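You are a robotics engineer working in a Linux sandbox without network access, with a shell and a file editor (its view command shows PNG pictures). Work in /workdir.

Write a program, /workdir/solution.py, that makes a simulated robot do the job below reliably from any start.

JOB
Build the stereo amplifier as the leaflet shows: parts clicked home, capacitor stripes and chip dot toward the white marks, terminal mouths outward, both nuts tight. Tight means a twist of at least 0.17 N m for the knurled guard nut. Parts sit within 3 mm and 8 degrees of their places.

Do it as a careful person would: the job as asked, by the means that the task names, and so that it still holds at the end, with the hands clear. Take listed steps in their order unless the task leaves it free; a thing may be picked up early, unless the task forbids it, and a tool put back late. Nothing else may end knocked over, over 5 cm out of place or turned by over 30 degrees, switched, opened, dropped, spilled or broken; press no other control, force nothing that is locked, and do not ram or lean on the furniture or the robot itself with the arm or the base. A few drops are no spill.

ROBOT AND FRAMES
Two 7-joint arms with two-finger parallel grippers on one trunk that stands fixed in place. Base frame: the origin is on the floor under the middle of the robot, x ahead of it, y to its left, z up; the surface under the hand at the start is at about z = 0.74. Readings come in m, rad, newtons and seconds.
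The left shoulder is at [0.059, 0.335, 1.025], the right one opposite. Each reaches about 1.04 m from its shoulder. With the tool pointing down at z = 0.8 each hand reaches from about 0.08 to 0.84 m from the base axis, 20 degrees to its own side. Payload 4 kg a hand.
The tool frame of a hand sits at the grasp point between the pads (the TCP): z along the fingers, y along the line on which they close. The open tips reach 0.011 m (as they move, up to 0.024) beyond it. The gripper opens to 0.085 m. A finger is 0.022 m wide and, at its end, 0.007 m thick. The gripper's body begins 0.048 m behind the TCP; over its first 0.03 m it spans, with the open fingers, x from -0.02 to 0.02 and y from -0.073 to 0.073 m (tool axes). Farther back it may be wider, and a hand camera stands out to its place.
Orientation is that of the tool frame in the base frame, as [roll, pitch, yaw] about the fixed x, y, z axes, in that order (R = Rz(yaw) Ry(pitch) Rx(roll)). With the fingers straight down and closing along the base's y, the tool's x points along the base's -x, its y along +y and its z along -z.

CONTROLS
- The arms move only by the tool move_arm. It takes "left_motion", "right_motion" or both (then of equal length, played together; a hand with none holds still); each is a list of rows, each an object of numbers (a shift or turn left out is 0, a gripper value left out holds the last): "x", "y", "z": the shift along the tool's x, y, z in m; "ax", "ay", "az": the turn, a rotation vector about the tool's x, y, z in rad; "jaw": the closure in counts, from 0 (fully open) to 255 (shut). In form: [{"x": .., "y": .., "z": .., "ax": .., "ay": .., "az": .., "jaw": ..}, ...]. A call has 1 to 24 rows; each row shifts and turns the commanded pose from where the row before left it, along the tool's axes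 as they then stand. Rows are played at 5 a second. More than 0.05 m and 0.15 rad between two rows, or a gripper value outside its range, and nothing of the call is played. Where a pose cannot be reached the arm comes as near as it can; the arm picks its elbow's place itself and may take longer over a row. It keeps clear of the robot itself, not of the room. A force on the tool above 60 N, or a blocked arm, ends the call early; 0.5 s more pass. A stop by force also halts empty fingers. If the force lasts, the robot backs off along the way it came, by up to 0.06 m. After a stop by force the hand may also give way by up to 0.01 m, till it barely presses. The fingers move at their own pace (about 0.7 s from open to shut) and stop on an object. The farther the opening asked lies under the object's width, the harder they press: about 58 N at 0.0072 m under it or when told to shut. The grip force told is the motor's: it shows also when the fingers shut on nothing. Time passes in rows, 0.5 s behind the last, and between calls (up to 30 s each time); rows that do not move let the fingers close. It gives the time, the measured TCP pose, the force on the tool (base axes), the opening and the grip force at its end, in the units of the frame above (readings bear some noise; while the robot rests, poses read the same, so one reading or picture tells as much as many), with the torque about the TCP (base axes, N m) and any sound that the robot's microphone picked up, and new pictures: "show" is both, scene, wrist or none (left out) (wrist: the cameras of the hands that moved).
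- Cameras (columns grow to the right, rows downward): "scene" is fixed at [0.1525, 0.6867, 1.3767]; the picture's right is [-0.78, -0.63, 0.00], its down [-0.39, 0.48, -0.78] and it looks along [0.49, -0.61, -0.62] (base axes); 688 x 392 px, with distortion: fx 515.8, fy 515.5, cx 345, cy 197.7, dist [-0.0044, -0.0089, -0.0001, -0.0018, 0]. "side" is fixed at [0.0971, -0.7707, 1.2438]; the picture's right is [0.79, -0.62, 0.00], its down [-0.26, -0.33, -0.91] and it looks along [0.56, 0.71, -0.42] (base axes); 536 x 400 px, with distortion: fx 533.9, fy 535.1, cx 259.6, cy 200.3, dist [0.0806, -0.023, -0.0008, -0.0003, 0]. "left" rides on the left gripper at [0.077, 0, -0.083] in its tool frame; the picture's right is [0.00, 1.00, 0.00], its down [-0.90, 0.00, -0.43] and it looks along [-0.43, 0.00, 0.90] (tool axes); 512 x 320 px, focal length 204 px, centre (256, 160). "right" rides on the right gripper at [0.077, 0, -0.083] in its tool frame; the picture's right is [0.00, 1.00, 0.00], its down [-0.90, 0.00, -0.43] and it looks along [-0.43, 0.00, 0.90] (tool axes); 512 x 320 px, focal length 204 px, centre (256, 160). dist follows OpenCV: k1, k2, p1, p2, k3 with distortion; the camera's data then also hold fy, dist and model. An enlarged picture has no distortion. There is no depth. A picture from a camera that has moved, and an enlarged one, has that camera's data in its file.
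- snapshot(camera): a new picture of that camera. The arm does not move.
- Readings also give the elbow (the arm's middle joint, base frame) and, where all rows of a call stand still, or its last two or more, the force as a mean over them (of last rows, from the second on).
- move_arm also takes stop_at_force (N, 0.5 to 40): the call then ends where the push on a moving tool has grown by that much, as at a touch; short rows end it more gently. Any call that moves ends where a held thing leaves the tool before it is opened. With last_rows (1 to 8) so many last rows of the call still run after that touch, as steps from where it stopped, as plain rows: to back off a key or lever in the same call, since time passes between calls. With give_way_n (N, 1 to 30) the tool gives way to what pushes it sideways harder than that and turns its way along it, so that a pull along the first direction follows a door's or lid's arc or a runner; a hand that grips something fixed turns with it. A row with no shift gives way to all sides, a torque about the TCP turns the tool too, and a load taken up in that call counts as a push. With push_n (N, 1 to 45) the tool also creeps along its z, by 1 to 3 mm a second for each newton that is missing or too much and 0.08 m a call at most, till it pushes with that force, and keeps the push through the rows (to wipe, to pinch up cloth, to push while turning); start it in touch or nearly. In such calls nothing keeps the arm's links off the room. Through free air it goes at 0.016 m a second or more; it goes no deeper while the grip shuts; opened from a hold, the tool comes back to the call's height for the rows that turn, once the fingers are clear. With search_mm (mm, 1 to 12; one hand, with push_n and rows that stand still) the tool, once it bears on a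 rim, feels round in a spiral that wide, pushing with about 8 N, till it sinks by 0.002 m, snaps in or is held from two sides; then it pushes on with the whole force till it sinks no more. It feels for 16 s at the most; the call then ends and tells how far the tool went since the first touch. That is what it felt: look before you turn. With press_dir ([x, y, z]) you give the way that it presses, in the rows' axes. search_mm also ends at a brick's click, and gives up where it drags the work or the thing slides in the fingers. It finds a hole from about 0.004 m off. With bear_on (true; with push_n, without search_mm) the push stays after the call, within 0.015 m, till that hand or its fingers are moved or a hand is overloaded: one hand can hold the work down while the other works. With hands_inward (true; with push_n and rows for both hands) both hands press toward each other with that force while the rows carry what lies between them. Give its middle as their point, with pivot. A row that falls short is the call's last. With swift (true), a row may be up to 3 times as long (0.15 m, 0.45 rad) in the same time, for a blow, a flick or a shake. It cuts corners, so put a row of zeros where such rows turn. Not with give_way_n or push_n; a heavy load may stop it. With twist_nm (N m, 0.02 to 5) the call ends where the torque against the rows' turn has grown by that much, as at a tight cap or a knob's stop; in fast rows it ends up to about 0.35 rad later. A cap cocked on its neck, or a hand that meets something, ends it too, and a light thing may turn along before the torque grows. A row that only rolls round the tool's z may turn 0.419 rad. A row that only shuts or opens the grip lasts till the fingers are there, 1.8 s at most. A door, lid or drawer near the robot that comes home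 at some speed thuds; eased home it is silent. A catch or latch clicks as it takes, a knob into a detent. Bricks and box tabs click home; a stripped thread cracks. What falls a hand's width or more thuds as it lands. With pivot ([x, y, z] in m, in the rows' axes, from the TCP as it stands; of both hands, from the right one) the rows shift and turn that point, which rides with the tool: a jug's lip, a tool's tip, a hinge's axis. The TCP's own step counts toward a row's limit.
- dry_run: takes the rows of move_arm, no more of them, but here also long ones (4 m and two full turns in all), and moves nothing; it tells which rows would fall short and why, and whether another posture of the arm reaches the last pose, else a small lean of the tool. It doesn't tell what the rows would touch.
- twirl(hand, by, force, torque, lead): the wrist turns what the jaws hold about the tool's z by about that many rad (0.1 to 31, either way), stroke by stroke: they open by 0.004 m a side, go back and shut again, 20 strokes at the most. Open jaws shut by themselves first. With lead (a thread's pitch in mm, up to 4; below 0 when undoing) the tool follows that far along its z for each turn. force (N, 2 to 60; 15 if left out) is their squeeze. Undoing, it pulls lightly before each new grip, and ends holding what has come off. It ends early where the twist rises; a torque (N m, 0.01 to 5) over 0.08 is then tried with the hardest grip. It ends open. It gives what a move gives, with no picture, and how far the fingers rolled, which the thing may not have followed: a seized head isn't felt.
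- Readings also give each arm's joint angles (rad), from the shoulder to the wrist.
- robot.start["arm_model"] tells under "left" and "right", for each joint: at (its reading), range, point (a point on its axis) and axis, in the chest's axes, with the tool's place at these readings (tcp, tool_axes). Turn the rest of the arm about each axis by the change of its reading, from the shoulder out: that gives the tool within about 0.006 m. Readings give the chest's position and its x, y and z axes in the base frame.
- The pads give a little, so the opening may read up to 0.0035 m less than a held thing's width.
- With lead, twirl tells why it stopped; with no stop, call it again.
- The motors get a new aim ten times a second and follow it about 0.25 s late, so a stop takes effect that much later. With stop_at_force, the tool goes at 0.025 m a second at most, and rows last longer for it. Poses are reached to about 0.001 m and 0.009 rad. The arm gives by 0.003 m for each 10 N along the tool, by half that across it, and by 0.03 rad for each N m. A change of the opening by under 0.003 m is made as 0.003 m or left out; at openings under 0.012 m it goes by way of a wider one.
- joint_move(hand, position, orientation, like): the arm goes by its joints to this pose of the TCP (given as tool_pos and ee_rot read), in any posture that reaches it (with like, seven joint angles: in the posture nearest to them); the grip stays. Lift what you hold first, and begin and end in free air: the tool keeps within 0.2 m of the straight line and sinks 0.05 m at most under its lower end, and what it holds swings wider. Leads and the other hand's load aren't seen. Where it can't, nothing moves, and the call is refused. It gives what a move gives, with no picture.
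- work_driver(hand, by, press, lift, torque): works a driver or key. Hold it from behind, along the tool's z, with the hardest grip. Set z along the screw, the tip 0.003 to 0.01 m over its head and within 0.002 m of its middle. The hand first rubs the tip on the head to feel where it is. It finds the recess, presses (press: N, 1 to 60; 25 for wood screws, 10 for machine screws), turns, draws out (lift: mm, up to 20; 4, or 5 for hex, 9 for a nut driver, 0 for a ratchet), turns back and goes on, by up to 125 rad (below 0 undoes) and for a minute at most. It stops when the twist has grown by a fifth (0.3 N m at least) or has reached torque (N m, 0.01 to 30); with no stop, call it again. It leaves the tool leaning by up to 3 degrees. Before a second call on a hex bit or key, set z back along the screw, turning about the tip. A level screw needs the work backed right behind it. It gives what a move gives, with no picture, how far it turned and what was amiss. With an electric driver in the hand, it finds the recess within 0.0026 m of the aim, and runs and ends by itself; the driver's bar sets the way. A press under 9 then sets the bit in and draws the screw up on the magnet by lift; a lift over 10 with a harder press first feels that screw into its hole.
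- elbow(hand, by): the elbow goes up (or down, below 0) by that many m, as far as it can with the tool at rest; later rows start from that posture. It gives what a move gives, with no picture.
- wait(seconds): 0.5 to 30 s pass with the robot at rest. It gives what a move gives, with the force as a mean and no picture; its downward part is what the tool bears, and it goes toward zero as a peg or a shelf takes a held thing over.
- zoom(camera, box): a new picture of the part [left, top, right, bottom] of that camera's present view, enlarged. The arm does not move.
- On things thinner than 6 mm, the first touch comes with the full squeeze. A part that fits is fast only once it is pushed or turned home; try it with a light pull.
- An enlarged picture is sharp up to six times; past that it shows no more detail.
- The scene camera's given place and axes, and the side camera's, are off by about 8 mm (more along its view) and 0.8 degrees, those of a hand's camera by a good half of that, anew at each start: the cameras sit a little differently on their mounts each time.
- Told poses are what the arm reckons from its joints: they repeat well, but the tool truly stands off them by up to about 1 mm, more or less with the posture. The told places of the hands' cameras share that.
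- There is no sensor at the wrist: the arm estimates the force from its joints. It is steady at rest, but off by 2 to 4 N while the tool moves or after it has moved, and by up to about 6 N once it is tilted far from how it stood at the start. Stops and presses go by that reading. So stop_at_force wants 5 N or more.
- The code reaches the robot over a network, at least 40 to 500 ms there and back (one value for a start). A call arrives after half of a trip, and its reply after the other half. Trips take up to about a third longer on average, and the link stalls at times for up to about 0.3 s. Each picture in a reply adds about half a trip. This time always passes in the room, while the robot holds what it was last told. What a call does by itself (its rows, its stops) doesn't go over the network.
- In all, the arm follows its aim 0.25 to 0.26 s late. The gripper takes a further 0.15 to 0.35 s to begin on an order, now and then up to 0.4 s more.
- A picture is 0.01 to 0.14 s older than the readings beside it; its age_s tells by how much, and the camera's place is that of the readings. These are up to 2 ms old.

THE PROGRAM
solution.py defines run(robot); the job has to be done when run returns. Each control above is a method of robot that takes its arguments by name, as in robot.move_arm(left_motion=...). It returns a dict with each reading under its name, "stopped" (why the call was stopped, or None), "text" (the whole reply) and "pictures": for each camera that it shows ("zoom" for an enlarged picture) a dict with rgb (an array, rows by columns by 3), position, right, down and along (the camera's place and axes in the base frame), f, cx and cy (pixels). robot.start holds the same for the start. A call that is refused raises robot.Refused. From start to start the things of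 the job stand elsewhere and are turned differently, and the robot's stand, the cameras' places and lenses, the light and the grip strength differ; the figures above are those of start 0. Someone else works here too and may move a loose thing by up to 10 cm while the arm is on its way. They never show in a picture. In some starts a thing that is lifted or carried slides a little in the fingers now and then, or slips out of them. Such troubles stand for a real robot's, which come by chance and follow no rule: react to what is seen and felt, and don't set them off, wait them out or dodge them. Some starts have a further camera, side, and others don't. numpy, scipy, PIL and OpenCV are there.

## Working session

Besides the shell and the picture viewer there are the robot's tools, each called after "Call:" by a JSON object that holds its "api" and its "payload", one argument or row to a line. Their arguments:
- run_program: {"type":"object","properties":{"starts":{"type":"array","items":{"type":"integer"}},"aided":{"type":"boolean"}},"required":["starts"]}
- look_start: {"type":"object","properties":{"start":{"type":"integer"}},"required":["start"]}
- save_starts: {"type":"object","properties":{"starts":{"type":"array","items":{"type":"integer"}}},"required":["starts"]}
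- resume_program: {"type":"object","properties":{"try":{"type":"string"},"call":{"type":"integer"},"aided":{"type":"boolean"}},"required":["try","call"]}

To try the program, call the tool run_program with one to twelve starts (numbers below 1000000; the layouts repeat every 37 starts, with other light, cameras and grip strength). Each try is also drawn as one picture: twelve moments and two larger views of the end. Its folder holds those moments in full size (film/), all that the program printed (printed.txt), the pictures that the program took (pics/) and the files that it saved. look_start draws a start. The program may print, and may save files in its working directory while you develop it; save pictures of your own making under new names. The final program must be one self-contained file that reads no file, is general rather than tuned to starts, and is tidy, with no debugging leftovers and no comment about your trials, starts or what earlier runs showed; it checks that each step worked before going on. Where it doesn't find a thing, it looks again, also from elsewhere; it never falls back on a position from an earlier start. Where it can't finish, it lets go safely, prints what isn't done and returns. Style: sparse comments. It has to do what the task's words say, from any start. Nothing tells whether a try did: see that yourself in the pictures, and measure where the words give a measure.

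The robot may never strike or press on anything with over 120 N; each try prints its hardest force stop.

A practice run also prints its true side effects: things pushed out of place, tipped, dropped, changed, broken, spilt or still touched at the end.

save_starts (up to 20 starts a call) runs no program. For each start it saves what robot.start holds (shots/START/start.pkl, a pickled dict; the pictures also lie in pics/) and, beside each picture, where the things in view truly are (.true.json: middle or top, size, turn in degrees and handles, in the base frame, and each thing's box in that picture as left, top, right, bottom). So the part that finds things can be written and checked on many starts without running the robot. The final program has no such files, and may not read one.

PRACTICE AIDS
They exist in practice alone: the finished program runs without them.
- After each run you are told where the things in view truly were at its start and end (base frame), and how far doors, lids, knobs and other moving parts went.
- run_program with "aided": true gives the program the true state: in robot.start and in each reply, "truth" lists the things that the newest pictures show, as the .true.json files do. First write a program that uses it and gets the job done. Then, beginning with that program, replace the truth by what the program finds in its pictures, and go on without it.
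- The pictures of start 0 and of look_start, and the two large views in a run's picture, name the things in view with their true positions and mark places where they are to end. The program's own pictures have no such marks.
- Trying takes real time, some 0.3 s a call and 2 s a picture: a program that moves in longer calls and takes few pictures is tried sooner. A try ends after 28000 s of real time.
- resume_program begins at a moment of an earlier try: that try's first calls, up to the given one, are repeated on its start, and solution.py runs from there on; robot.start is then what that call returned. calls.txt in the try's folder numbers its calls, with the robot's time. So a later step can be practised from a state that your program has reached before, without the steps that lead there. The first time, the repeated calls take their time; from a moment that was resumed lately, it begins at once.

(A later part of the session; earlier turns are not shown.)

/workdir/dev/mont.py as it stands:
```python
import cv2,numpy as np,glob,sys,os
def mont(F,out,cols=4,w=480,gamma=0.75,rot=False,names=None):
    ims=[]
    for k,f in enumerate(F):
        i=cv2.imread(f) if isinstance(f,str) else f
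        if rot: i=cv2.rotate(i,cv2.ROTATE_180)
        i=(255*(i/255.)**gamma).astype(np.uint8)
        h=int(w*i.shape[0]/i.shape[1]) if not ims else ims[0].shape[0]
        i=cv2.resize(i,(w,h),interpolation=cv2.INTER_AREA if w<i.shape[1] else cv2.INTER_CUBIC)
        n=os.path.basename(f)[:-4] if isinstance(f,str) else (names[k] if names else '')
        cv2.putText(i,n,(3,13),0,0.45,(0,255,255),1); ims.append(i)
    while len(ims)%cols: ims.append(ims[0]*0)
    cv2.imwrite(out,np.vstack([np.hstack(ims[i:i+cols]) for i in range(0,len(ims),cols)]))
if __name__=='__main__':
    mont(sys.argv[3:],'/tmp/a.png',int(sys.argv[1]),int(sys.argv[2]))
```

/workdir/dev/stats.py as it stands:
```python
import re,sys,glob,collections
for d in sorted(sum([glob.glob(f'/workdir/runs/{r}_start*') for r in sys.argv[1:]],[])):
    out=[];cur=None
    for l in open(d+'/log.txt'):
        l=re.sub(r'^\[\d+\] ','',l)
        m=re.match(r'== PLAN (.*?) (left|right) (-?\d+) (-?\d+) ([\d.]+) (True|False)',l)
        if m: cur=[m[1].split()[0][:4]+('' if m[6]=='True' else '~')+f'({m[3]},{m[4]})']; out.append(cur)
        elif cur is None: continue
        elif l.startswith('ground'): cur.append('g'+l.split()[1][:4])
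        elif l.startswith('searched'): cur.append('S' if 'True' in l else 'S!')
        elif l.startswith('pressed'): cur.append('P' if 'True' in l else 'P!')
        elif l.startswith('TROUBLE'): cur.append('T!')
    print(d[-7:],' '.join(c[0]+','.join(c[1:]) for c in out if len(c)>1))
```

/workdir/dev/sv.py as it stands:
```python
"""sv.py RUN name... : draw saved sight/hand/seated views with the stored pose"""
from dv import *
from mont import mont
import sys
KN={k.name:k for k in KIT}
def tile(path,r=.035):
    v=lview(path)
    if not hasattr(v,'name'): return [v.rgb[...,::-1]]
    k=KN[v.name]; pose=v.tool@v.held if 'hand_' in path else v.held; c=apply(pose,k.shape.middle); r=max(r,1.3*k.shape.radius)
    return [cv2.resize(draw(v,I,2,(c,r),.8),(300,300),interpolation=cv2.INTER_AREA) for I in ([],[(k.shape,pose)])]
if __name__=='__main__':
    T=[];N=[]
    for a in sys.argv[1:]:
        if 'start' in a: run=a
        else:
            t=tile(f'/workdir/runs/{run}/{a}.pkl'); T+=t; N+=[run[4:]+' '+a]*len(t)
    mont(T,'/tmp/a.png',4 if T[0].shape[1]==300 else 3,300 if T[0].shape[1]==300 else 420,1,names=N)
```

```bash
cd /workdir; python3 dev/stats.py 028 | cut -c1-260; n=$(grep -n "CKPT p14" runs/028_start87/log.txt | cut -d: -f1); tail -n +$n runs/028_start87/log.txt | grep -v " go \|went\|doubles" | cut -c1-220 | head -48
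```

```text
tart117 rela(40,40)g0.55 fuse(40,-50)g0.46,P term~(0,0)g1.25 term(50,-40)g1.03 term~(0,0)g1.35 term(60,-30)g1.19 chok(0,0)P capa(60,-30)g2.23 nut~(10,10)g1.24 nut(0,0)T! nut~(10,10)g-2.4 nut~(-30,60)g1.61 nut(52,0)g1.21 volu~(30,30)g1.21 volu(0,0)g0.17 tone(0,
tart118 rela(40,40)P fuse(40,-50)g0.93,P chip(10,10)P term~(60,-30)g1.13 term(60,-30)g0.71 term(50,-40)g0.76 capa~(40,-50)g0.95 capa~(50,-40)g1.42 nut~(10,10)g0.59 volu(0,0)g0.41 tone(10,10)g0.50 tone(0,0)g0.64
tart119 rela(0,0)P fuse(50,-40)g1.51,P! fuse(20,20)T! fuse(-3,10)S!,P! fuse(-20,-20)T! fuse(20,20)T! fuse~(-10,-10)g0.85,T! fuse~(10,10)g1.30 fuse(60,-30)g1.58,P chip(0,0)T! term~(0,0)g1.22 term(50,-40)g1.20 term~(34,-20)g-1.3 term(60,-30)S,P chok(0,0)P capa(6
start80 rela(40,40)P fuse(40,-50)g0.38,P term~(0,0)g0.92 term(50,-40)g0.38,S,P term~(0,0)g0.83 term(60,-30)g0.53,P capa(60,-30)g1.21,S capa(50,-40)S!,S!,S,T! slee(0,0)S nut~(10,10)g1.17 nut(53,0)T! nut(-43,0)g1.24,S volu~(-40,-40)g0.09 volu(0,0)g0.32 tone(0,0)
start82 rela(0,0)P fuse(50,-40)g0.79,P chip(0,0)T! chip(0,0)P term~(0,0)g0.17 term(50,-40)g0.49 term~(34,-20)g-0.8 capa(60,-30)g0.92 capa(60,-30)g0.65 slee(10,10)S guar(10,10)S,P!,T! volu(0,0)T! volu(0,0)g0.52 tone(0,0)g0.17 tone~(-26,60)g0.45 tone(0,0)g0.39,S
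start83 rela(60,-30)P fuse(40,-50)g0.13,P chip(10,10)T! chip~(-30,60)g0.66,T! chip~(-40,50)g0.48 term(50,-40)g0.01 term(-30,60)g0.15,S capa~(-41,50)g-0.1,T! capa~(33,0)g-1.5 capa~(-30,60)g0.95 capa~(-40,50)g0.51 volu(0,0)g0.28,P tone(-20,-20)g0.49,S tone(0,0)g
start84 rela(0,0)P fuse~(-10,-10)g1.11 fuse(50,-40)g0.84,P term(50,-40)S,P term(50,-40)g0.30,T! term(50,-40)g0.14,S!,T! chok(0,0)S capa(60,-30)g0.79 capa~(20,20)T! capa~(-40,50)g1.13 slee(10,10)S nut(0,0)S volu(10,10)g0.11,S,P tone(0,0)g0.25 tone(0,0)g0.78
start85 rela(0,0)P fuse~(-19,-30)g-0.6 fuse(60,-30)g-0.7,P term~(0,0)g1.26 term(50,-40)g0.07 term(60,-30)g0.35 capa(60,-30)g0.92,S!,S,T! capa(60,-30)g0.72 nut(0,0)S volu(-20,-20)g0.18,P tone(10,10)g0.78,S tone(0,0)g0.39,S
start86 fuse~(0,0)g0.75 fuse(60,-30)g0.47 term(-40,50)g0.51 term~(0,0)g0.50 term(60,-30)g1.45 capa(60,-30)g1.12,S capa~(0,0)g0.52 capa(60,-30)g1.08,S slee(0,0)S nut~(10,10)g0.71 nut~(-30,-30)g0.34 volu(0,0)g0.79 tone(10,10)g0.61,S tone(20,20)g0.20,S
start87 rela(0,0)P fuse(40,-50)g1.50,P chip(0,0)P term(-40,50)g0.16 chok(0,0)S capa~(-40,50)g1.43 capa~(-30,60)g1.43 guar(10,10)S nut~(10,10)g0.63 nut(0,0)T!
start88 fuse~(0,0)g0.49 fuse(60,-30)g0.79,P term(60,-30)g0.72 capa~(-30,60)g0.59 capa~(-30,60)g0.76 capa(-10,-10)P heat(0,0)S,P! slee(20,20)S slee(10,10)S guar(20,20)S nut~(10,10)g0.57 nut~(-30,60)g1.60 volu(0,0)g0.60 tone(10,10)g0.97 tone(10,10)g0.91
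start90 rela(0,0)P fuse~(0,0)g1.30 fuse(60,-30)g0.00,P chip(0,0)g0.43 term(-40,50)g1.04 term~(0,0)g0.90 term(60,-30)g0.35 capa~(-28,0)g0.40 capa(60,-30)g0.63 capa~(-30,60)g0.58 slee(10,10)S volu(0,0)g0.72,S tone~(-30,60)g1.56 tone(0,0)S tone(0,0)g0.90,S
[2375] CKPT p14 time 1726.10 cpu 101.98 MB 257
[2376] == PLAN nut right 10 10 3.17 False [ 219.  -246.3  -21.1] [-200.  -50.  -28.]
[2381] sight sight_017 0.73 25.86 [-0.9 -0.3  0. ] [ 0.   0.  -3.1]
[2387]    feel 3.13 [-1.5 -1.8  2.3] False
[2387] down 1.64 [-0.2 -0.3 -1. ] [-1.5 -1.8  2.3]
[2389] ground 0.63 [-1.4 -1.8  2.4]
[2394] grip 22.10 21.60 [-0.9 -1.  -0.7] [ 0.6  0.3 -0.6] 40.90
[2398] hand hand_033 0.74 0.74 1 [-1.  -0.2  2. ] 0.06 22.10
[2412] hand hand_034 0.77 0.77 0 [0. 0. 0.] 0.07 22.10
[2417]    feel 3.09 [ 0.3 -1.  -0.9] True
[2418]    feel 3.09 [-0.2 -0.4 -1.1] True
[2418] put [ 0.3  0.  -0.9] [-0.2 -0.4 -1.1]
[2421] == PLAN nut right 0 0 3.04 True [-199.6  -50.   -22.7] [ 48.  -97.   46.8]
[2430] sight sight_018 0.82 38.13 [-2.3  0.1 -0. ] [0.  0.1 7.5]
[2434]    feel -0.31 [ 0.1 -1.1 -0.3] False
[2434] down 3.28 [ 0.  -0.  -0.3] [ 0.1 -1.1 -0.3]
[2443] grip 20.50 21.60 [ 0.2 -0.2 -0.8] [ 0.2 -0.2 -0.1] 48.40
[2449] hand hand_035 0.78 0.78 0 [-0.3 -0.3 -0.5] 0.12 20.50
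[2462] hand hand_036 0.20 0.20 15 [-5.9  0.1  4.7] -0.07 19.80
[2462] board 0.82 199 [-0.1 -1.   1. ] [-0.1 -0.1 -0.1] 0.00
[2473]    feel 1.38 [ 0.3 -0.5  1.3] False
[2473] touch [ 0.   0.2 -2.6] rim 12.20 [ 0.3 -0.5  1.3]
[2473] pushed False [ 0.   0.2 -2.6]
[2479] board 0.79 162 [ 0.2 -1.   1. ] [-0.  -0.1 -0.1] 0.00
[2479] face [-0.2 -6.7  2.3]
[2495]   push 6 {} [ 46.9 -98.4  72.2] F [ 1.3 -1.9  3.8] 
[2697] twirl [ 47.8 -96.6  72.9] [-1.2 -2.1 -2.8] 12.80 fingers rolled: 17.104 | strokes: 6
[2853] twirl [ 47.8 -96.4  77.7] [-0.2 -2.6 -1.5] 12.80 fingers rolled: 15.708 | strokes: 6
[2994] twirl [ 47.4 -97.1  77.6] [-0.3 -0.8 -0. ] 12.80 fingers rolled: 8.116 | strokes: 7
[3116] twirl [ 47.  -97.8  77.5] [ 0.2 -0.2 -2. ] 12.80 fingers rolled: 13.788 | strokes: 5
[3285] twirl [ 47.1 -95.9  78.6] [-1.2 -2.1 -1.6] 12.80 fingers rolled: 10.821 | strokes: 9
[3406] twirl [ 47.1 -97.3  77.6] [-0.6 -0.2 -0.9] 12.80 fingers rolled: 14.312 | strokes: 6
[3542] twirl [ 48.3 -97.1  78.6] [ 0.5 -0.7 -2.2] 12.80 fingers rolled: -14.835 | strokes: 5
[3542] TROUBLE Gone the nut didn't come off in the hand [ 48.3 -97.1  78.6]
[3544] search ['nut'] [ 0.  -0.1  0.1]
[3546] sv [ 0.1 -0.1 -0. ] 0.58 sv_028
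[3549] sv [ 0.1  0.  -0. ] 0.03 sv_029
[3553] exam [  93.8 -107.4  -16. ] close_066 None 0 -1 []
[3557] exam [  93.8 -107.4  -16. ] close_067 None 0 -1 []
[3561] exam [ 94.9 -67.7 -16. ] close_068 None 0 -1 []
[3566] exam [ 94.9 -67.7 -16. ] close_069 None 0 -1 []
[3570] changed  [-46.7 -48.2   6. ] 32.54 41.72 0.15
[3570] changed  [ 13.3 -85.2   6. ] 16.42 20.85 0.19
[3570] changed  [ 15.2 -39.9   6. ] 9.86 25.28 0.14
[3570] changed  [15.8 -0.2  6. ] 10.72 33.80 0.17
[3570] changed  [15.1 42.   6. ] 9.89 20.61 0.13
[3570] changed  [13.6 85.7  6. ] 16.49 37.92 0.10
[3570] changed  [ 106.2 -158.7    6. ] 29.72 30.24 1.00
```

```bash
cd /workdir; grep -h "face \|twirl" runs/028_start*/log.txt | grep -v "rolled: 0\.\|rolled: 1[567]" | sed 's/the twist at the wrist rose to the torque asked for/T/; s/fingers //' | cut -c1-130 | head -64
```

```text
[1733] face [ 0.3 -1.  -2. ]
[2208] twirl [47.4 97.7 76.4] [0.9 1.3 1.3] 31.30 rolled: 4.957 | strokes: 4 | stopped: T
[2320] face [-0.6  0.1 -6.1]
[2814] twirl [ 47.9 -96.6  76.8] [1.7 0.8 0.2] 31.30 rolled: 5.847 | strokes: 5 | stopped: T
[1664] face [-0.2 -1.1 -1.1]
[2131] twirl [48.7 96.7 77.8] [-0.1 -0.1  1.8] 31.30 rolled: 4.939 | strokes: 4 | stopped: T
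[2263] face [-0.5  0.1 -2.2]
[2763] twirl [ 47.3 -95.5  77.2] [ 2.6  1.  -2.6] 31.30 rolled: 5.847 | strokes: 4 | stopped: T
[2930] face [-0.2 -0.8 -2.8]
[3344] twirl [ 44.5 102.6  76.1] [-0.8 -0.3  1.1] 31.20 stops so far: 1, the hardest at 60 N | rolled: 4.049 | strokes: 4 | stoppe
[3460] face [ 1.4 -1.4 -1.1]
[3838] twirl [ 50.7 -89.7  76.9] [-1.  -0.4  2.4] 31.20 stops so far: 1, the hardest at 60 N | rolled: 4.957 | strokes: 4 | stoppe
[2220] face [ 0.6 -0.2 -0.5]
[2648] twirl [46.9 97.6 76.9] [-0.3 -0.3 -1. ] 31.30 rolled: 4.957 | strokes: 4 | stopped: T
[2812] face [-0.3  2.1 -5.4]
[3202] twirl [ 46.8 -99.   77.2] [ 0.2 -0.6 -1.2] 31.30 rolled: 5.847 | strokes: 4 | stopped: T
[1810] face [-0.8 -1.4 -0.7]
[2292] twirl [47.2 96.5 77.3] [-0.7 -0.6  0.6] 31.30 rolled: 4.049 | strokes: 4 | stopped: T
[2389] face [-4.9  0.1 -2.2]
[2835] twirl [ 46.4 -96.6  76.8] [ 1.4  0.5 -2.3] 32.00 rolled: 5.393 | strokes: 4 | stopped: T
[2000] face [ 0.5  0.1 -1.3]
[2435] twirl [48.3 96.8 76.8] [ 1.  -0.7 -3.7] 31.40 rolled: 4.503 | strokes: 4 | stopped: T
[2538] face [ 0.4 -1.3 -1.8]
[2924] twirl [ 48.4 -98.   76.7] [ 0.4  0.5 -0.1] 31.40 rolled: 5.411 | strokes: 4 | stopped: T
[2786] face [-0.3 -0.3 -2. ]
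[3234] twirl [48.2 95.9 75.5] [ 0.8 -0.5 -2.6] 31.10 rolled: 4.52 | strokes: 4 | stopped: T
[3374] face [-0.4 -0.6 -2.6]
[3774] twirl [ 43.3 -99.1  75.6] [ 1.  -0.4 -1. ] 31.10 rolled: 5.236 | strokes: 4 | stopped: T
[1818] face [-0.6 -1.3 -0.7]
[2288] twirl [46.9 96.7 75.9] [-1.1 -1.6  1.9] 31.20 rolled: 4.503 | strokes: 4 | stopped: T
[2418] face [ 0.7 -1.3 -0.1]
[2850] twirl [ 46.1 -97.1  75.7] [ 0.9 -0.1 -0.7] 31.20 rolled: 5.847 | strokes: 4 | stopped: T
[1908] face [-0.8  0.5 -0.8]
[2357] twirl [49.  96.8 77.1] [ 1.9  0.  -3.9] 31.30 rolled: 4.503 | strokes: 4 | stopped: T
[2497] face [-0.4  0.  -3.2]
[2888] twirl [ 49.5 -96.8  77.5] [ 0.9  1.4 -2.6] 31.30 rolled: 4.503 | strokes: 4 | stopped: T
[1896] face [-0.3 -0.2 -1.1]
[2334] twirl [48.3 96.5 76.7] [-0.2 -2.6 -1.6] 31.40 rolled: 5.847 | strokes: 4 | stopped: T
[2479] face [-0.2 -6.7  2.3]
[2994] twirl [ 47.4 -97.1  77.6] [-0.3 -0.8 -0. ] 12.80 rolled: 8.116 | strokes: 7
[3116] twirl [ 47.  -97.8  77.5] [ 0.2 -0.2 -2. ] 12.80 rolled: 13.788 | strokes: 5
[3285] twirl [ 47.1 -95.9  78.6] [-1.2 -2.1 -1.6] 12.80 rolled: 10.821 | strokes: 9
[3406] twirl [ 47.1 -97.3  77.6] [-0.6 -0.2 -0.9] 12.80 rolled: 14.312 | strokes: 6
[3542] twirl [ 48.3 -97.1  78.6] [ 0.5 -0.7 -2.2] 12.80 rolled: -14.835 | strokes: 5
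[2264] face [ 0.3  0.4 -1.4]
[2718] twirl [47.8 96.1 77. ] [ 1.5  0.7 -1.2] 31.70 rolled: 4.957 | strokes: 4 | stopped: T
[2877] face [ 0.3 -1.  -0.3]
[3310] twirl [ 46.2 -97.7  76.5] [-1.2  0.7  1.1] 33.20 rolled: 6.283 | strokes: 5 | stopped: T
[1518] face [-0.3 -1.2 -1.6]
[1966] twirl [47.9 97.  77.3] [-2.2 -1.2  0.2] 31.10 rolled: 4.503 | strokes: 4 | stopped: T
[2073] face [ 0.6 -1.  -1. ]
[2519] twirl [ 48.1 -96.   77.4] [ 0.  -0.3 -1.1] 31.10 rolled: 5.393 | strokes: 4 | stopped: T
```

```bash
cd /workdir; python3 dev/sv.py 028_start87 hand_035 hand_036; grep -h "\] hand hand" runs/02[12378]_start*/log.txt | awk '{print $5}' | sort -n | awk '{c[int($1*20)]++} END{for(k=0;k<20;k++) printf "%.2f:%d ", k/20, c[k]}'; echo; grep "\] hand hand" runs/02[012378]_start*/log.txt | awk '$5<0.5' | cut -c6-140
```

```text
0.00:0 0.05:0 0.10:0 0.15:0 0.20:1 0.25:0 0.30:3 0.35:0 0.40:3 0.45:19 0.50:29 0.55:80 0.60:115 0.65:223 0.70:372 0.75:505 0.80:572 0.85:510 0.90:251 0.95:48 
020_start33/log.txt:[1508] hand hand_027 0.49 0.49 0 [-0.2 -0.5 -0.2] 0.08 22.10
020_start8/log.txt:[3179] hand hand_049 0.48 0.48 13 [-0.7  0.1 -1.7] -0.01 20.70
021_start43/log.txt:[1339] hand hand_024 0.45 0.46 19 [-5.2 -0.2  4.5] -0.23 21.60
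021_start44/log.txt:[1047] hand hand_011 0.47 0.48 11 [0.8 0.6 2.5] -18.98 5.20
021_start47/log.txt:[1009] hand hand_016 0.45 0.45 0 [-0.1 -0.1 -0.1] 0.09 16.80
021_start47/log.txt:[1407] hand hand_027 0.47 0.47 0 [-0.2  0.1 -0.1] 0.23 21.60
022_start55/log.txt:[1098] hand hand_024 0.46 0.46 0 [-0.   0.2 -0.1] -0.10 22.10
022_start57/log.txt:[3592] hand hand_056 0.28 0.34 13 [-0.8 -0.1 -1.6] -0.06 20.80
022_start58/log.txt:[1459] hand hand_028 0.45 0.45 0 [-0.2  0.  -0.1] 0.56 22.10
022_start60/log.txt:[1380] hand hand_027 0.49 0.49 0 [-0.3  0.5 -0.1] 0.36 22.00
022_start61/log.txt:[1866] hand hand_039 0.45 0.48 5 [-0.6  0.  -1.3] -13.48 20.40
023_start116/log.txt:[1671] hand hand_027 0.47 0.47 0 [0.  0.1 0.1] 0.10 22.10
023_start66/log.txt:[1772] hand hand_020 0.48 0.48 0 [ 0.  -0.1  0. ] 0.08 22.00
023_start68/log.txt:[1499] hand hand_020 0.49 0.49 0 [ 0.1  0.2 -0.1] -0.36 21.60
023_start68/log.txt:[1644] hand hand_022 0.45 0.45 0 [-0.4  0.3 -0.3] 0.30 21.60
023_start68/log.txt:[1744] hand hand_023 0.42 0.42 0 [-0.4  0.  -0.3] 0.26 21.60
023_start72/log.txt:[2786] hand hand_040 0.46 0.46 0 [0.  0.1 0. ] 0.14 20.80
027_start81/log.txt:[1191] hand hand_027 0.46 0.46 0 [-0.2  0.1 -1.5] 0.39 22.00
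027_start81/log.txt:[1201] hand hand_028 0.33 0.33 0 [-0. -0. -0.] 0.06 22.00
027_start82/log.txt:[1379] hand hand_026 0.45 0.45 0 [ 0.  -0.1  0. ] -0.02 5.10
027_start82/log.txt:[1457] hand hand_027 0.29 0.43 3 [2.5 0.6 6.8] -0.03 5.10
027_start82/log.txt:[2210] hand hand_051 0.47 0.47 0 [-0.1 -0.  -0.1] -0.07 22.10
028_start80/log.txt:[1620] hand hand_026 0.39 0.47 8 [ 0.2  0.1 -2.1] 11.89 21.80
028_start83/log.txt:[1595] hand hand_032 0.49 0.49 0 [-0.4  0.1 -1.1] 0.17 22.10
028_start83/log.txt:[1606] hand hand_033 0.32 0.32 0 [-0.3 -0.1 -0.2] 0.57 22.10
028_start85/log.txt:[971] hand hand_022 0.47 0.47 0 [-0.5  0.3 -0.2] 0.85 21.60
028_start85/log.txt:[1066] hand hand_023 0.39 0.43 6 [-0.4  0.5  0.4] 10.02 21.60
028_start87/log.txt:[2462] hand hand_036 0.20 0.20 15 [-5.9  0.1  4.7] -0.07 19.80
```

View /tmp/a.png

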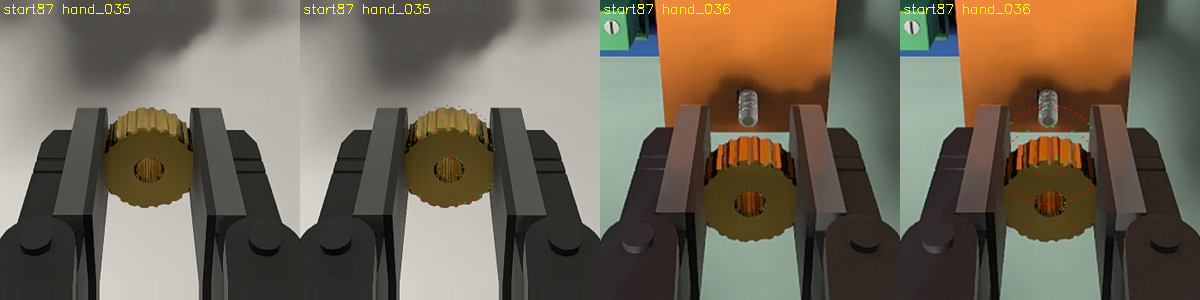

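```bash
cd /workdir; cat src/g_recognise.py
```

```text
# ---------------------------------------------------------------- telling the parts and their poses

SIGHTS = directions(300)


@functools.lru_cache(None)
def sketch(shape, sight):
    """A few of the edge points seen from one of the SIGHTS, about the middle, each with a point next to it."""
    index, _ = shape.visible_edges(shape.middle + 0.2 * SIGHTS[sight])
    index = index[np.linspace(0, len(index) - 1, 64).astype(int)]
    return np.stack([shape.edge[index], shape.edge[index] + shape.tangent[index] * MM]) - shape.middle


class Scan:
    """A view's edges by direction at a pixel a millimetre, to slide shapes over. Floors are in mm above the table."""
    REACH, RIM = 27, 40
    GROUND = np.array([(x, y) for x in range(-20, 21) for y in range(-20, 21) if x * x + y * y < 450]) * MM

    def __init__(self, view, spot, floors):
        floor = int(np.median(floors))
        self.view, self.spot, self.floors = view, np.r_[spot[:2], TABLE + (floor + 9) * MM], floors
        self.origin, self.scale = view.project(self.spot), view.scale(self.spot) * MM
        strength, direction = view.ridges
        steps = np.arange(-self.REACH - self.RIM, self.REACH + self.RIM + 1) * self.scale
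        pixels = self.origin + np.stack(np.meshgrid(steps, steps), -1)
        maps = []
        for k in range(8):
            along = strength * np.maximum(np.cos(2 * direction - k * np.pi / 4), 0) ** 2
            along = cv2.GaussianBlur(cv2.dilate(along, disc(0.9 * self.scale)), (0, 0), 0.5 * self.scale)
            along = sample(np.pad(along[1:-1, 1:-1], 1), pixels)
            maps.append(np.rint(170 * (along - 0.45 * cv2.blur(along, (9, 9))) + 80).astype(np.uint8))
        self.windows = np.lib.stride_tricks.sliding_window_view(np.array(maps), (2 * self.REACH + 1,) * 2, (1, 2))
        middles = np.array([np.insert(spot[:2] + self.GROUND, 2, TABLE + layer * MM, 1) for layer in range(max(floors) + 37)])
        cells = np.rint((view.project(middles) - self.origin) / self.scale).clip(-self.REACH, self.REACH) + self.REACH
        self.cells = (cells @ [1, 2 * self.REACH + 1]).astype(int)
        self.tints = tints(sample(cv2.blur(view.rgb, (5, 5)), view.project(middles[[floor, floor + 7, floor + 15]])).reshape(-1, 3))

    def likeness(self, shape, R, layers):
        """How well the shape, so turned, matches with its middle over the GROUND, so many mm above the table."""
        sight = int((SIGHTS @ (R.T @ (self.view.pose[:3, 3] - self.spot))).argmax())
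        here, beside = (self.view.project(self.spot + sketch(shape, sight) @ R.T) - self.origin) / self.scale
        way = np.rint(np.arctan2(*(beside - here).T[::-1]) * 8 / np.pi + 4).astype(int) % 8
        x, y = (np.rint(here).clip(-self.RIM, self.RIM).astype(int) + self.RIM).T
        return (self.windows[way, y, x].sum(0, dtype=np.uint16).ravel()[self.cells[layers]] / len(x) - 80) / 170


def sweep(scans, kind, turns, count):
    """The likeliest few poses of a kind that lies on one of the floors."""
    found = []
    for R in turns:
        layers = scans[0].floors + round(-((kind.shape.hull - kind.shape.middle) @ R[2]).min() / MM)
        likeness = sum(scan.likeness(kind.shape, R, layers) for scan in scans) / len(scans)
        k, cell = np.unravel_index(likeness.argmax(), likeness.shape)
        middle = np.r_[scans[0].spot[:2] + Scan.GROUND[cell], TABLE + layers[k] * MM]
        found.append((likeness[k, cell], frame(R, middle - R @ kind.shape.middle)))
    poses = []
    for likeness, pose in sorted(found, key=lambda f: -f[0])[:40 * count]:
        if len(poses) < count and not any(kind.alike(pose, other, 3 * MM, 25 * DEG) for _, other in poses):
            poses.append((likeness, pose))
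    return poses


def leeway(level):
    """How far off a part's tint may be; the board casts its blue on what lies on it."""
    return 0.55 if level > -5 * MM else 0.2


def merit(kind, seen, screens):
    """How much speaks for a fit: edges where the part has them, none where it is plain, and its tint."""
    shape = kind.shape
    points, normals, paints = shape.skin
    total, colours = 0.0, []
    for edges, pose in seen.matches:
        view = edges.view
        eye, scale = apply(inverse(pose), view.pose[:3, 3]), view.scale(pose[:3, 3]) * MM
        shown = (unit(eye - points) * normals).sum(1) > 0.2
        shown[shown] = ~shape.hides(points[shown], eye) & view.shows(apply(pose, points[shown]), screens=screens)
        if shown.any() and len(edges.points):
            rims, pixels = view.project(apply(pose, edges.points)), view.project(apply(pose, points[shown]))
            support, printed = edges.support(pose), shape.printed[edges.index]
            contrast = sample(cv2.dilate(view.bold, disc(0.3 * scale)), rims[None])[0]
            total += np.where(printed, 2 * (support * np.sqrt(contrast) - 0.45), support - 0.45).sum()
            apart = np.linalg.norm(pixels[:, None] - rims, axis=2).min(1) > 1.1 * scale
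            near, around = (sample(cv2.dilate(view.bold, disc(r * scale)), pixels[None])[0] for r in (0.4, 0.9))
            own = sample(view.rgb, pixels[None])[0]
            pale = np.clip(own.mean(1) / (np.median(own.mean(1)) + 3) - 1.3, 0, 1)
            evidence = {"plain": 0.08 - near, "shaded": 0.09 - 0.4 * near, "rough": around - 0.4,
                        "pale": pale - 0.4, "dark": 0.05 - 0.5 * pale}
            total += 2 * apart @ np.select([paints[shown] == paint for paint in evidence], list(evidence.values()))
            glare = own.max(1) > max(0.8 * view.rgb.max(), np.percentile(own.max(1), 15))
            colours += list(own[~glare])
    stain = kind.off_tint(np.median(tints(np.array(colours)), 0)) if colours else 1
    return total - 600 * max(stain - leeway(apply(seen.pose, shape.hull)[:, 2].min()), 0) * len(seen.matches)


Guess = namedtuple("Guess", "kind pose support merit")


def rated(views, kind, pose, reaches=(2.5, 1.5, 0.8, 0.5), prior=None, screens=()):
    seen = fit(views, kind.shape, pose, reaches, prior, screens, slack=0.3 * MM)
    return Guess(kind, seen.pose, seen.support, merit(kind, seen, screens) / len(views))


def convincing(guess):
    return guess.support > 0.66 and guess.merit > 24


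def floors_round(spot, relief):
    """The levels on which a part near the spot may lie."""
    heights = np.rint((relief.height(spot[:2] + Scan.GROUND) - TABLE) / MM).astype(int)
    levels, counts = np.unique(heights.clip(0, 90), return_counts=True)
    floors = [level + by for level in levels[counts >= min(100, counts.max())] for by in (-1, 1)]
    return np.unique(floors + [-1, 1, 4, 7, 9] * int(levels[0] < 10))


def recognise(views, spot, floors, kinds, tilted, screens, earlier):
    """Guesses at the part near the spot, the best first. Earlier guesses are rated anew."""
    scans, starts = [Scan(view, spot, floors) for view in views], []
    for kind in kinds:
        if max((kind.off_tint(scan.tints) < leeway(TABLE + max(floors) * MM) + 0.04).sum() for scan in scans) > 60:
            turns = kind.tilts if tilted else kind.rests
            starts += [(likeness, kind, pose) for likeness, pose in sweep(scans, kind, turns, 12)]
    starts.sort(key=lambda start: -start[0])
    guesses = []
    for likeness, kind, pose in starts:
        own = [guess.support for guess in guesses if guess.kind is kind]
        if len(own) < 1 + 2 * (likeness > starts[0][0] - 0.08) or max(own) > max(0.6, *(g.support - 0.1 for g in guesses)):
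            guesses.append(rated(views, kind, pose, screens=screens))
    guesses += [rated(views, guess.kind, guess.pose, screens=screens) for guess in earlier]
    for best in sorted(guesses, key=lambda guess: -guess.merit)[:1]:
        guesses += [rated(views, best.kind, pose, screens=screens) for pose in best.pose @ best.kind.doubles[1:]]
    return sorted(guesses, key=lambda guess: -guess.merit)


def lead(guesses, marks=True):
    """By how much the best guess beats those that differ from it: in any way, or in more than their marks."""
    kind, pose, _, merit = guesses[0]
    same = [pose] if marks else pose @ kind.doubles
    rivals = [g for g in guesses if g.kind is not kind or not any(kind.alike(g.pose, p, 4 * MM, 20 * DEG) for p in same)]
    return merit - max([g.merit for g in rivals] + [0])


def held_loosely(pose, axes, shift, tilt):
    """A prior for fit() whose shifts and tilts are told along other axes, about the part's origin."""
    Q = np.kron(np.eye(2), axes.T @ pose[:3, :3])
    return pose, Q.T @ stiffness(np.array(shift) * MM, np.array(tilt) * DEG) @ Q


def stripe_on_rim(view, pose):
    """How clearly, from 0 to 1, a capacitor that is seen from above shows the end of its stripe where it should."""
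    if angle(view.pose[:3, 3] - apply(pose, 33.4 * MM * EZ), pose[:3, 2]) > 35 * DEG:
        return 0
    arcs = np.array([[9.95 * heading((way + a) * DEG) + 33.4 * EZ for a in range(-16, 17, 4)] for way in (180, 270, 0, 90)])
    light = np.median(sample(view.rgb, view.project(apply(pose, arcs * MM))).mean(2), 1) + 3
    return np.clip(np.log(light[0] / light[1:].max()) / 0.5, 0, 1)


def marks_elsewhere(view, kind, pose, screens):
    """Whether the view suggests that the part is another way round than the pose has it."""
    poses = pose @ kind.doubles
    merits = [rated([view], kind, p, (0.8, 0.5), held_loosely(p, np.eye(3), 0.5, 1), screens).merit for p in poses]
    if kind is CAPACITOR:
        merits = [merit + 35 * stripe_on_rim(view, p) for merit, p in zip(merits, poses)]
    log('  doubles', np.array(merits))
    return max(merits) > merits[0] + 18


def guess_in_place(views, kind, seat, screens):
    """A part at its seat, level or tipped. Two views are also swept for poses farther off."""
    starts = [lifted(seat, height) for height in (0, kind.short + 2 * MM)]
    starts += [seat @ frame(turn(np.cross(way, EZ) * 13 * DEG), (way + 3.6 * EZ) * MM) for way in SIDES]
    if len(views) > 1 and kind is not PLATE:
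        floors = round((seat[2, 3] - TABLE) / MM) + np.arange(0, 6 + kind.short / MM, 2, int)
        scans = [Scan(view, seat[:3, 3], floors) for view in views]
        for turns in (kind.rests, kind.tilts):
            turns = [R for R in turns if kind.alike(frame(R), frame(seat[:3, :3]), 1, 50 * DEG)]
            starts += [pose for _, pose in sweep(scans, kind, turns, 8)]
    guesses = [rated(views, kind, start, prior=held_loosely(start, np.eye(3), (1, 1, 0.6), 2), screens=screens) for start in starts]
    best = guesses[np.argmax([guess.merit + 6 * (k < 2) + 6 * (k < 6) for k, guess in enumerate(guesses)])]
    return best._replace(pose=kind.twin_near(best.pose, seat))
```

```bash
cd /workdir; for f in runs/02[012378]_start*/log.txt; do awk '/== PLAN/{on=($0~/PLAN nut.*True/)} on&&/\] (touch|searched)/{l=$0} on&&/\] pushed/{print l}' $f; done | sed 's/.*\] \(touch\|searched\)/\1/; s/ rim.*//' | tr -d '[]' | awk '{z=$NF; c[int(z+10.5)-10]++} END{for(k=-5;k<16;k++) printf "%d:%d ", k, c[k]}'; echo; cat dev/hold.py; python3 dev/fuse.py 028 | cut -c1-200 | grep -A12 028119; grep -h -A3 "push 24" runs/028_start*/log.txt | cut -c1-120
```

```text
-5:0 -4:0 -3:1 -2:0 -1:0 0:0 1:0 2:2 3:23 4:65 5:38 6:5 7:0 8:0 9:0 10:0 11:0 12:0 13:0 14:0 15:0 
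"""hold.py RUN..: replays the first in-hand fits"""
from rl import *
import sv,re,S
S.log=lambda *a:OUT.append(a); S.keep=lambda *a:''
class Sh:
    def screens(s,*a): return []
for d in sorted(sum([glob.glob(f'/workdir/runs/{r}_start*') for r in sys.argv[2:]],[])):
    last=None
    for l in open(d+'/log.txt'):
        if m:=re.search(r'sight (sight_\d+)',l): last=m[1]
        if (m:=re.search(r'hand (hand_\d+) (.*)',l)) and last:
            s,v=lview(f'{d}/{last}.pkl'),lview(f'{d}/{m[1]}.pkl'); last=None
            if not re.search(sys.argv[1],v.name): continue
            e=Errand.__new__(Errand); e.kind=sv.KN[v.name]; e.held=h=v.held; e.shop=Sh(); e.thing=None; e.arm=v; OUT=[]
            e.see_hold(v,s.pose[:3,3]-apply(s.held,e.kind.shape.middle))
            print(d[-2:],m[1][5:],v.name[:5],re.sub(' +',' ',m[2])[:42].ljust(42),'->',*(f'{x:.2f}' if isinstance(x,float) else x for x in OUT[0][2:-1]),'yaw %.1f'%(gap(h,e.held)[5]/DEG))
028119 l-40 w19 t5.6 p5.6 (0.1 -0.3 4.6|13 2 -2) (0.4 -0.3 6.0|14 -2 -0) P8.2 FAIL4.3 (1.0 -2.3 5.3|-1 1 3) (0.4 -0.7 3.8|0 2 3) 
      l20 w5. t6.3 p6.3 (0.9 1.0 6.0|-1 -0 -1) (0.6 -0.1 0.3|-0 1 -1) T:isn't to b 
      l10 w5. t9.1 S7.6 p7.6 t5.5 p5.5 (-0.9 -0.2 6.1|-4 3 3) P8.0 FAIL2.9 (1.3 1.5 5.3|1 -0 1) (-0.0 -0.6 1.5|-1 1 2) 
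      l-20 w5. T:TROUBLE Sh 
      l20 T:isn't wher 
      r-30 w19 t6.0 p6.0 (0.8 0.5 5.1|16 -2 -2) P8.6 @33 OK
02880 r-50 w19 t4.8 p4.6 (-0.1 0.6 3.1|12 0 0) (0.3 -0.2 5.0|11 -1 -0) P7.3 @20 OK
02882 l-40 w19 t6.0 p6.0 (0.4 -0.4 3.8|-15 0 2) (0.6 -0.4 6.1|-18 0 -1) P8.4 @33 OK
02883 r-50 w19 t5.6 p4.3 (0.5 0.0 4.1|-2 -6 -4) P5.2 @20 OK
02884 r-40 w19 t5.3 p5.1 (-0.6 -0.4 5.8|10 -3 -4) P6.7 @33 OK
02885 r-30 w19 t4.7 p4.6 (1.1 0.3 4.1|-11 -5 2) P7.3 @33 OK
02886 l-30 w19 t5.6 @2 p0.6!
02887 l-50 w19 t5.4 p5.1 (0.2 0.3 5.5|-7 4 2) P7.1 @33 OK
[589]   push 24 {} [ 1.6 89.8 46.6] F [ 2.   7.4 25.3] 
[594]   push 45 {} [ 2.4 90.3 46.1] F [ 0.7  8.5 42.2] 
[598]   extra [-2.2  9.7 53.9] 
[602]   push 2 {} [ 1.8 85.8 47.5] F [-0.2  6.  18.1] 
```

```bash
cd /workdir; sed -n 85,92p src/d_bench.py; head -3 runs/026_start68/calls.txt; grep "CKPT p18" runs/023_start68/log.txt; t=$(grep "CKPT p18" runs/023_start68/log.txt | awk '{printf "%.1f",$5}'); grep " $t s" runs/023_start68/calls.txt; wc -l runs/026_start68/calls.txt; tail -1 runs/026_start68/log.txt | cut -c1-50
```

```text
class Thing:
    """Something on the bench. kind and pose are None till it is recognised; place is set once it is built in."""

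    def __init__(self, spot, outline=None, doubt=0.0):
        self.spot, self.outline, self.doubt = spot, outline, doubt
        self.kind = self.pose = self.place = None
        self.error, self.marks_seen = 0.0, True

1 0.1 s snapshot
2 0.1 s snapshot
3 0.3 s dry_run
[3265] CKPT p18 time 1951.70 cpu 97.90 MB 213
1133 1951.7 s move_arm
1259 runs/026_start68/calls.txt
[378] back lag 0.011 [-0.13, -0.06, -0.07] [-1.8  
```

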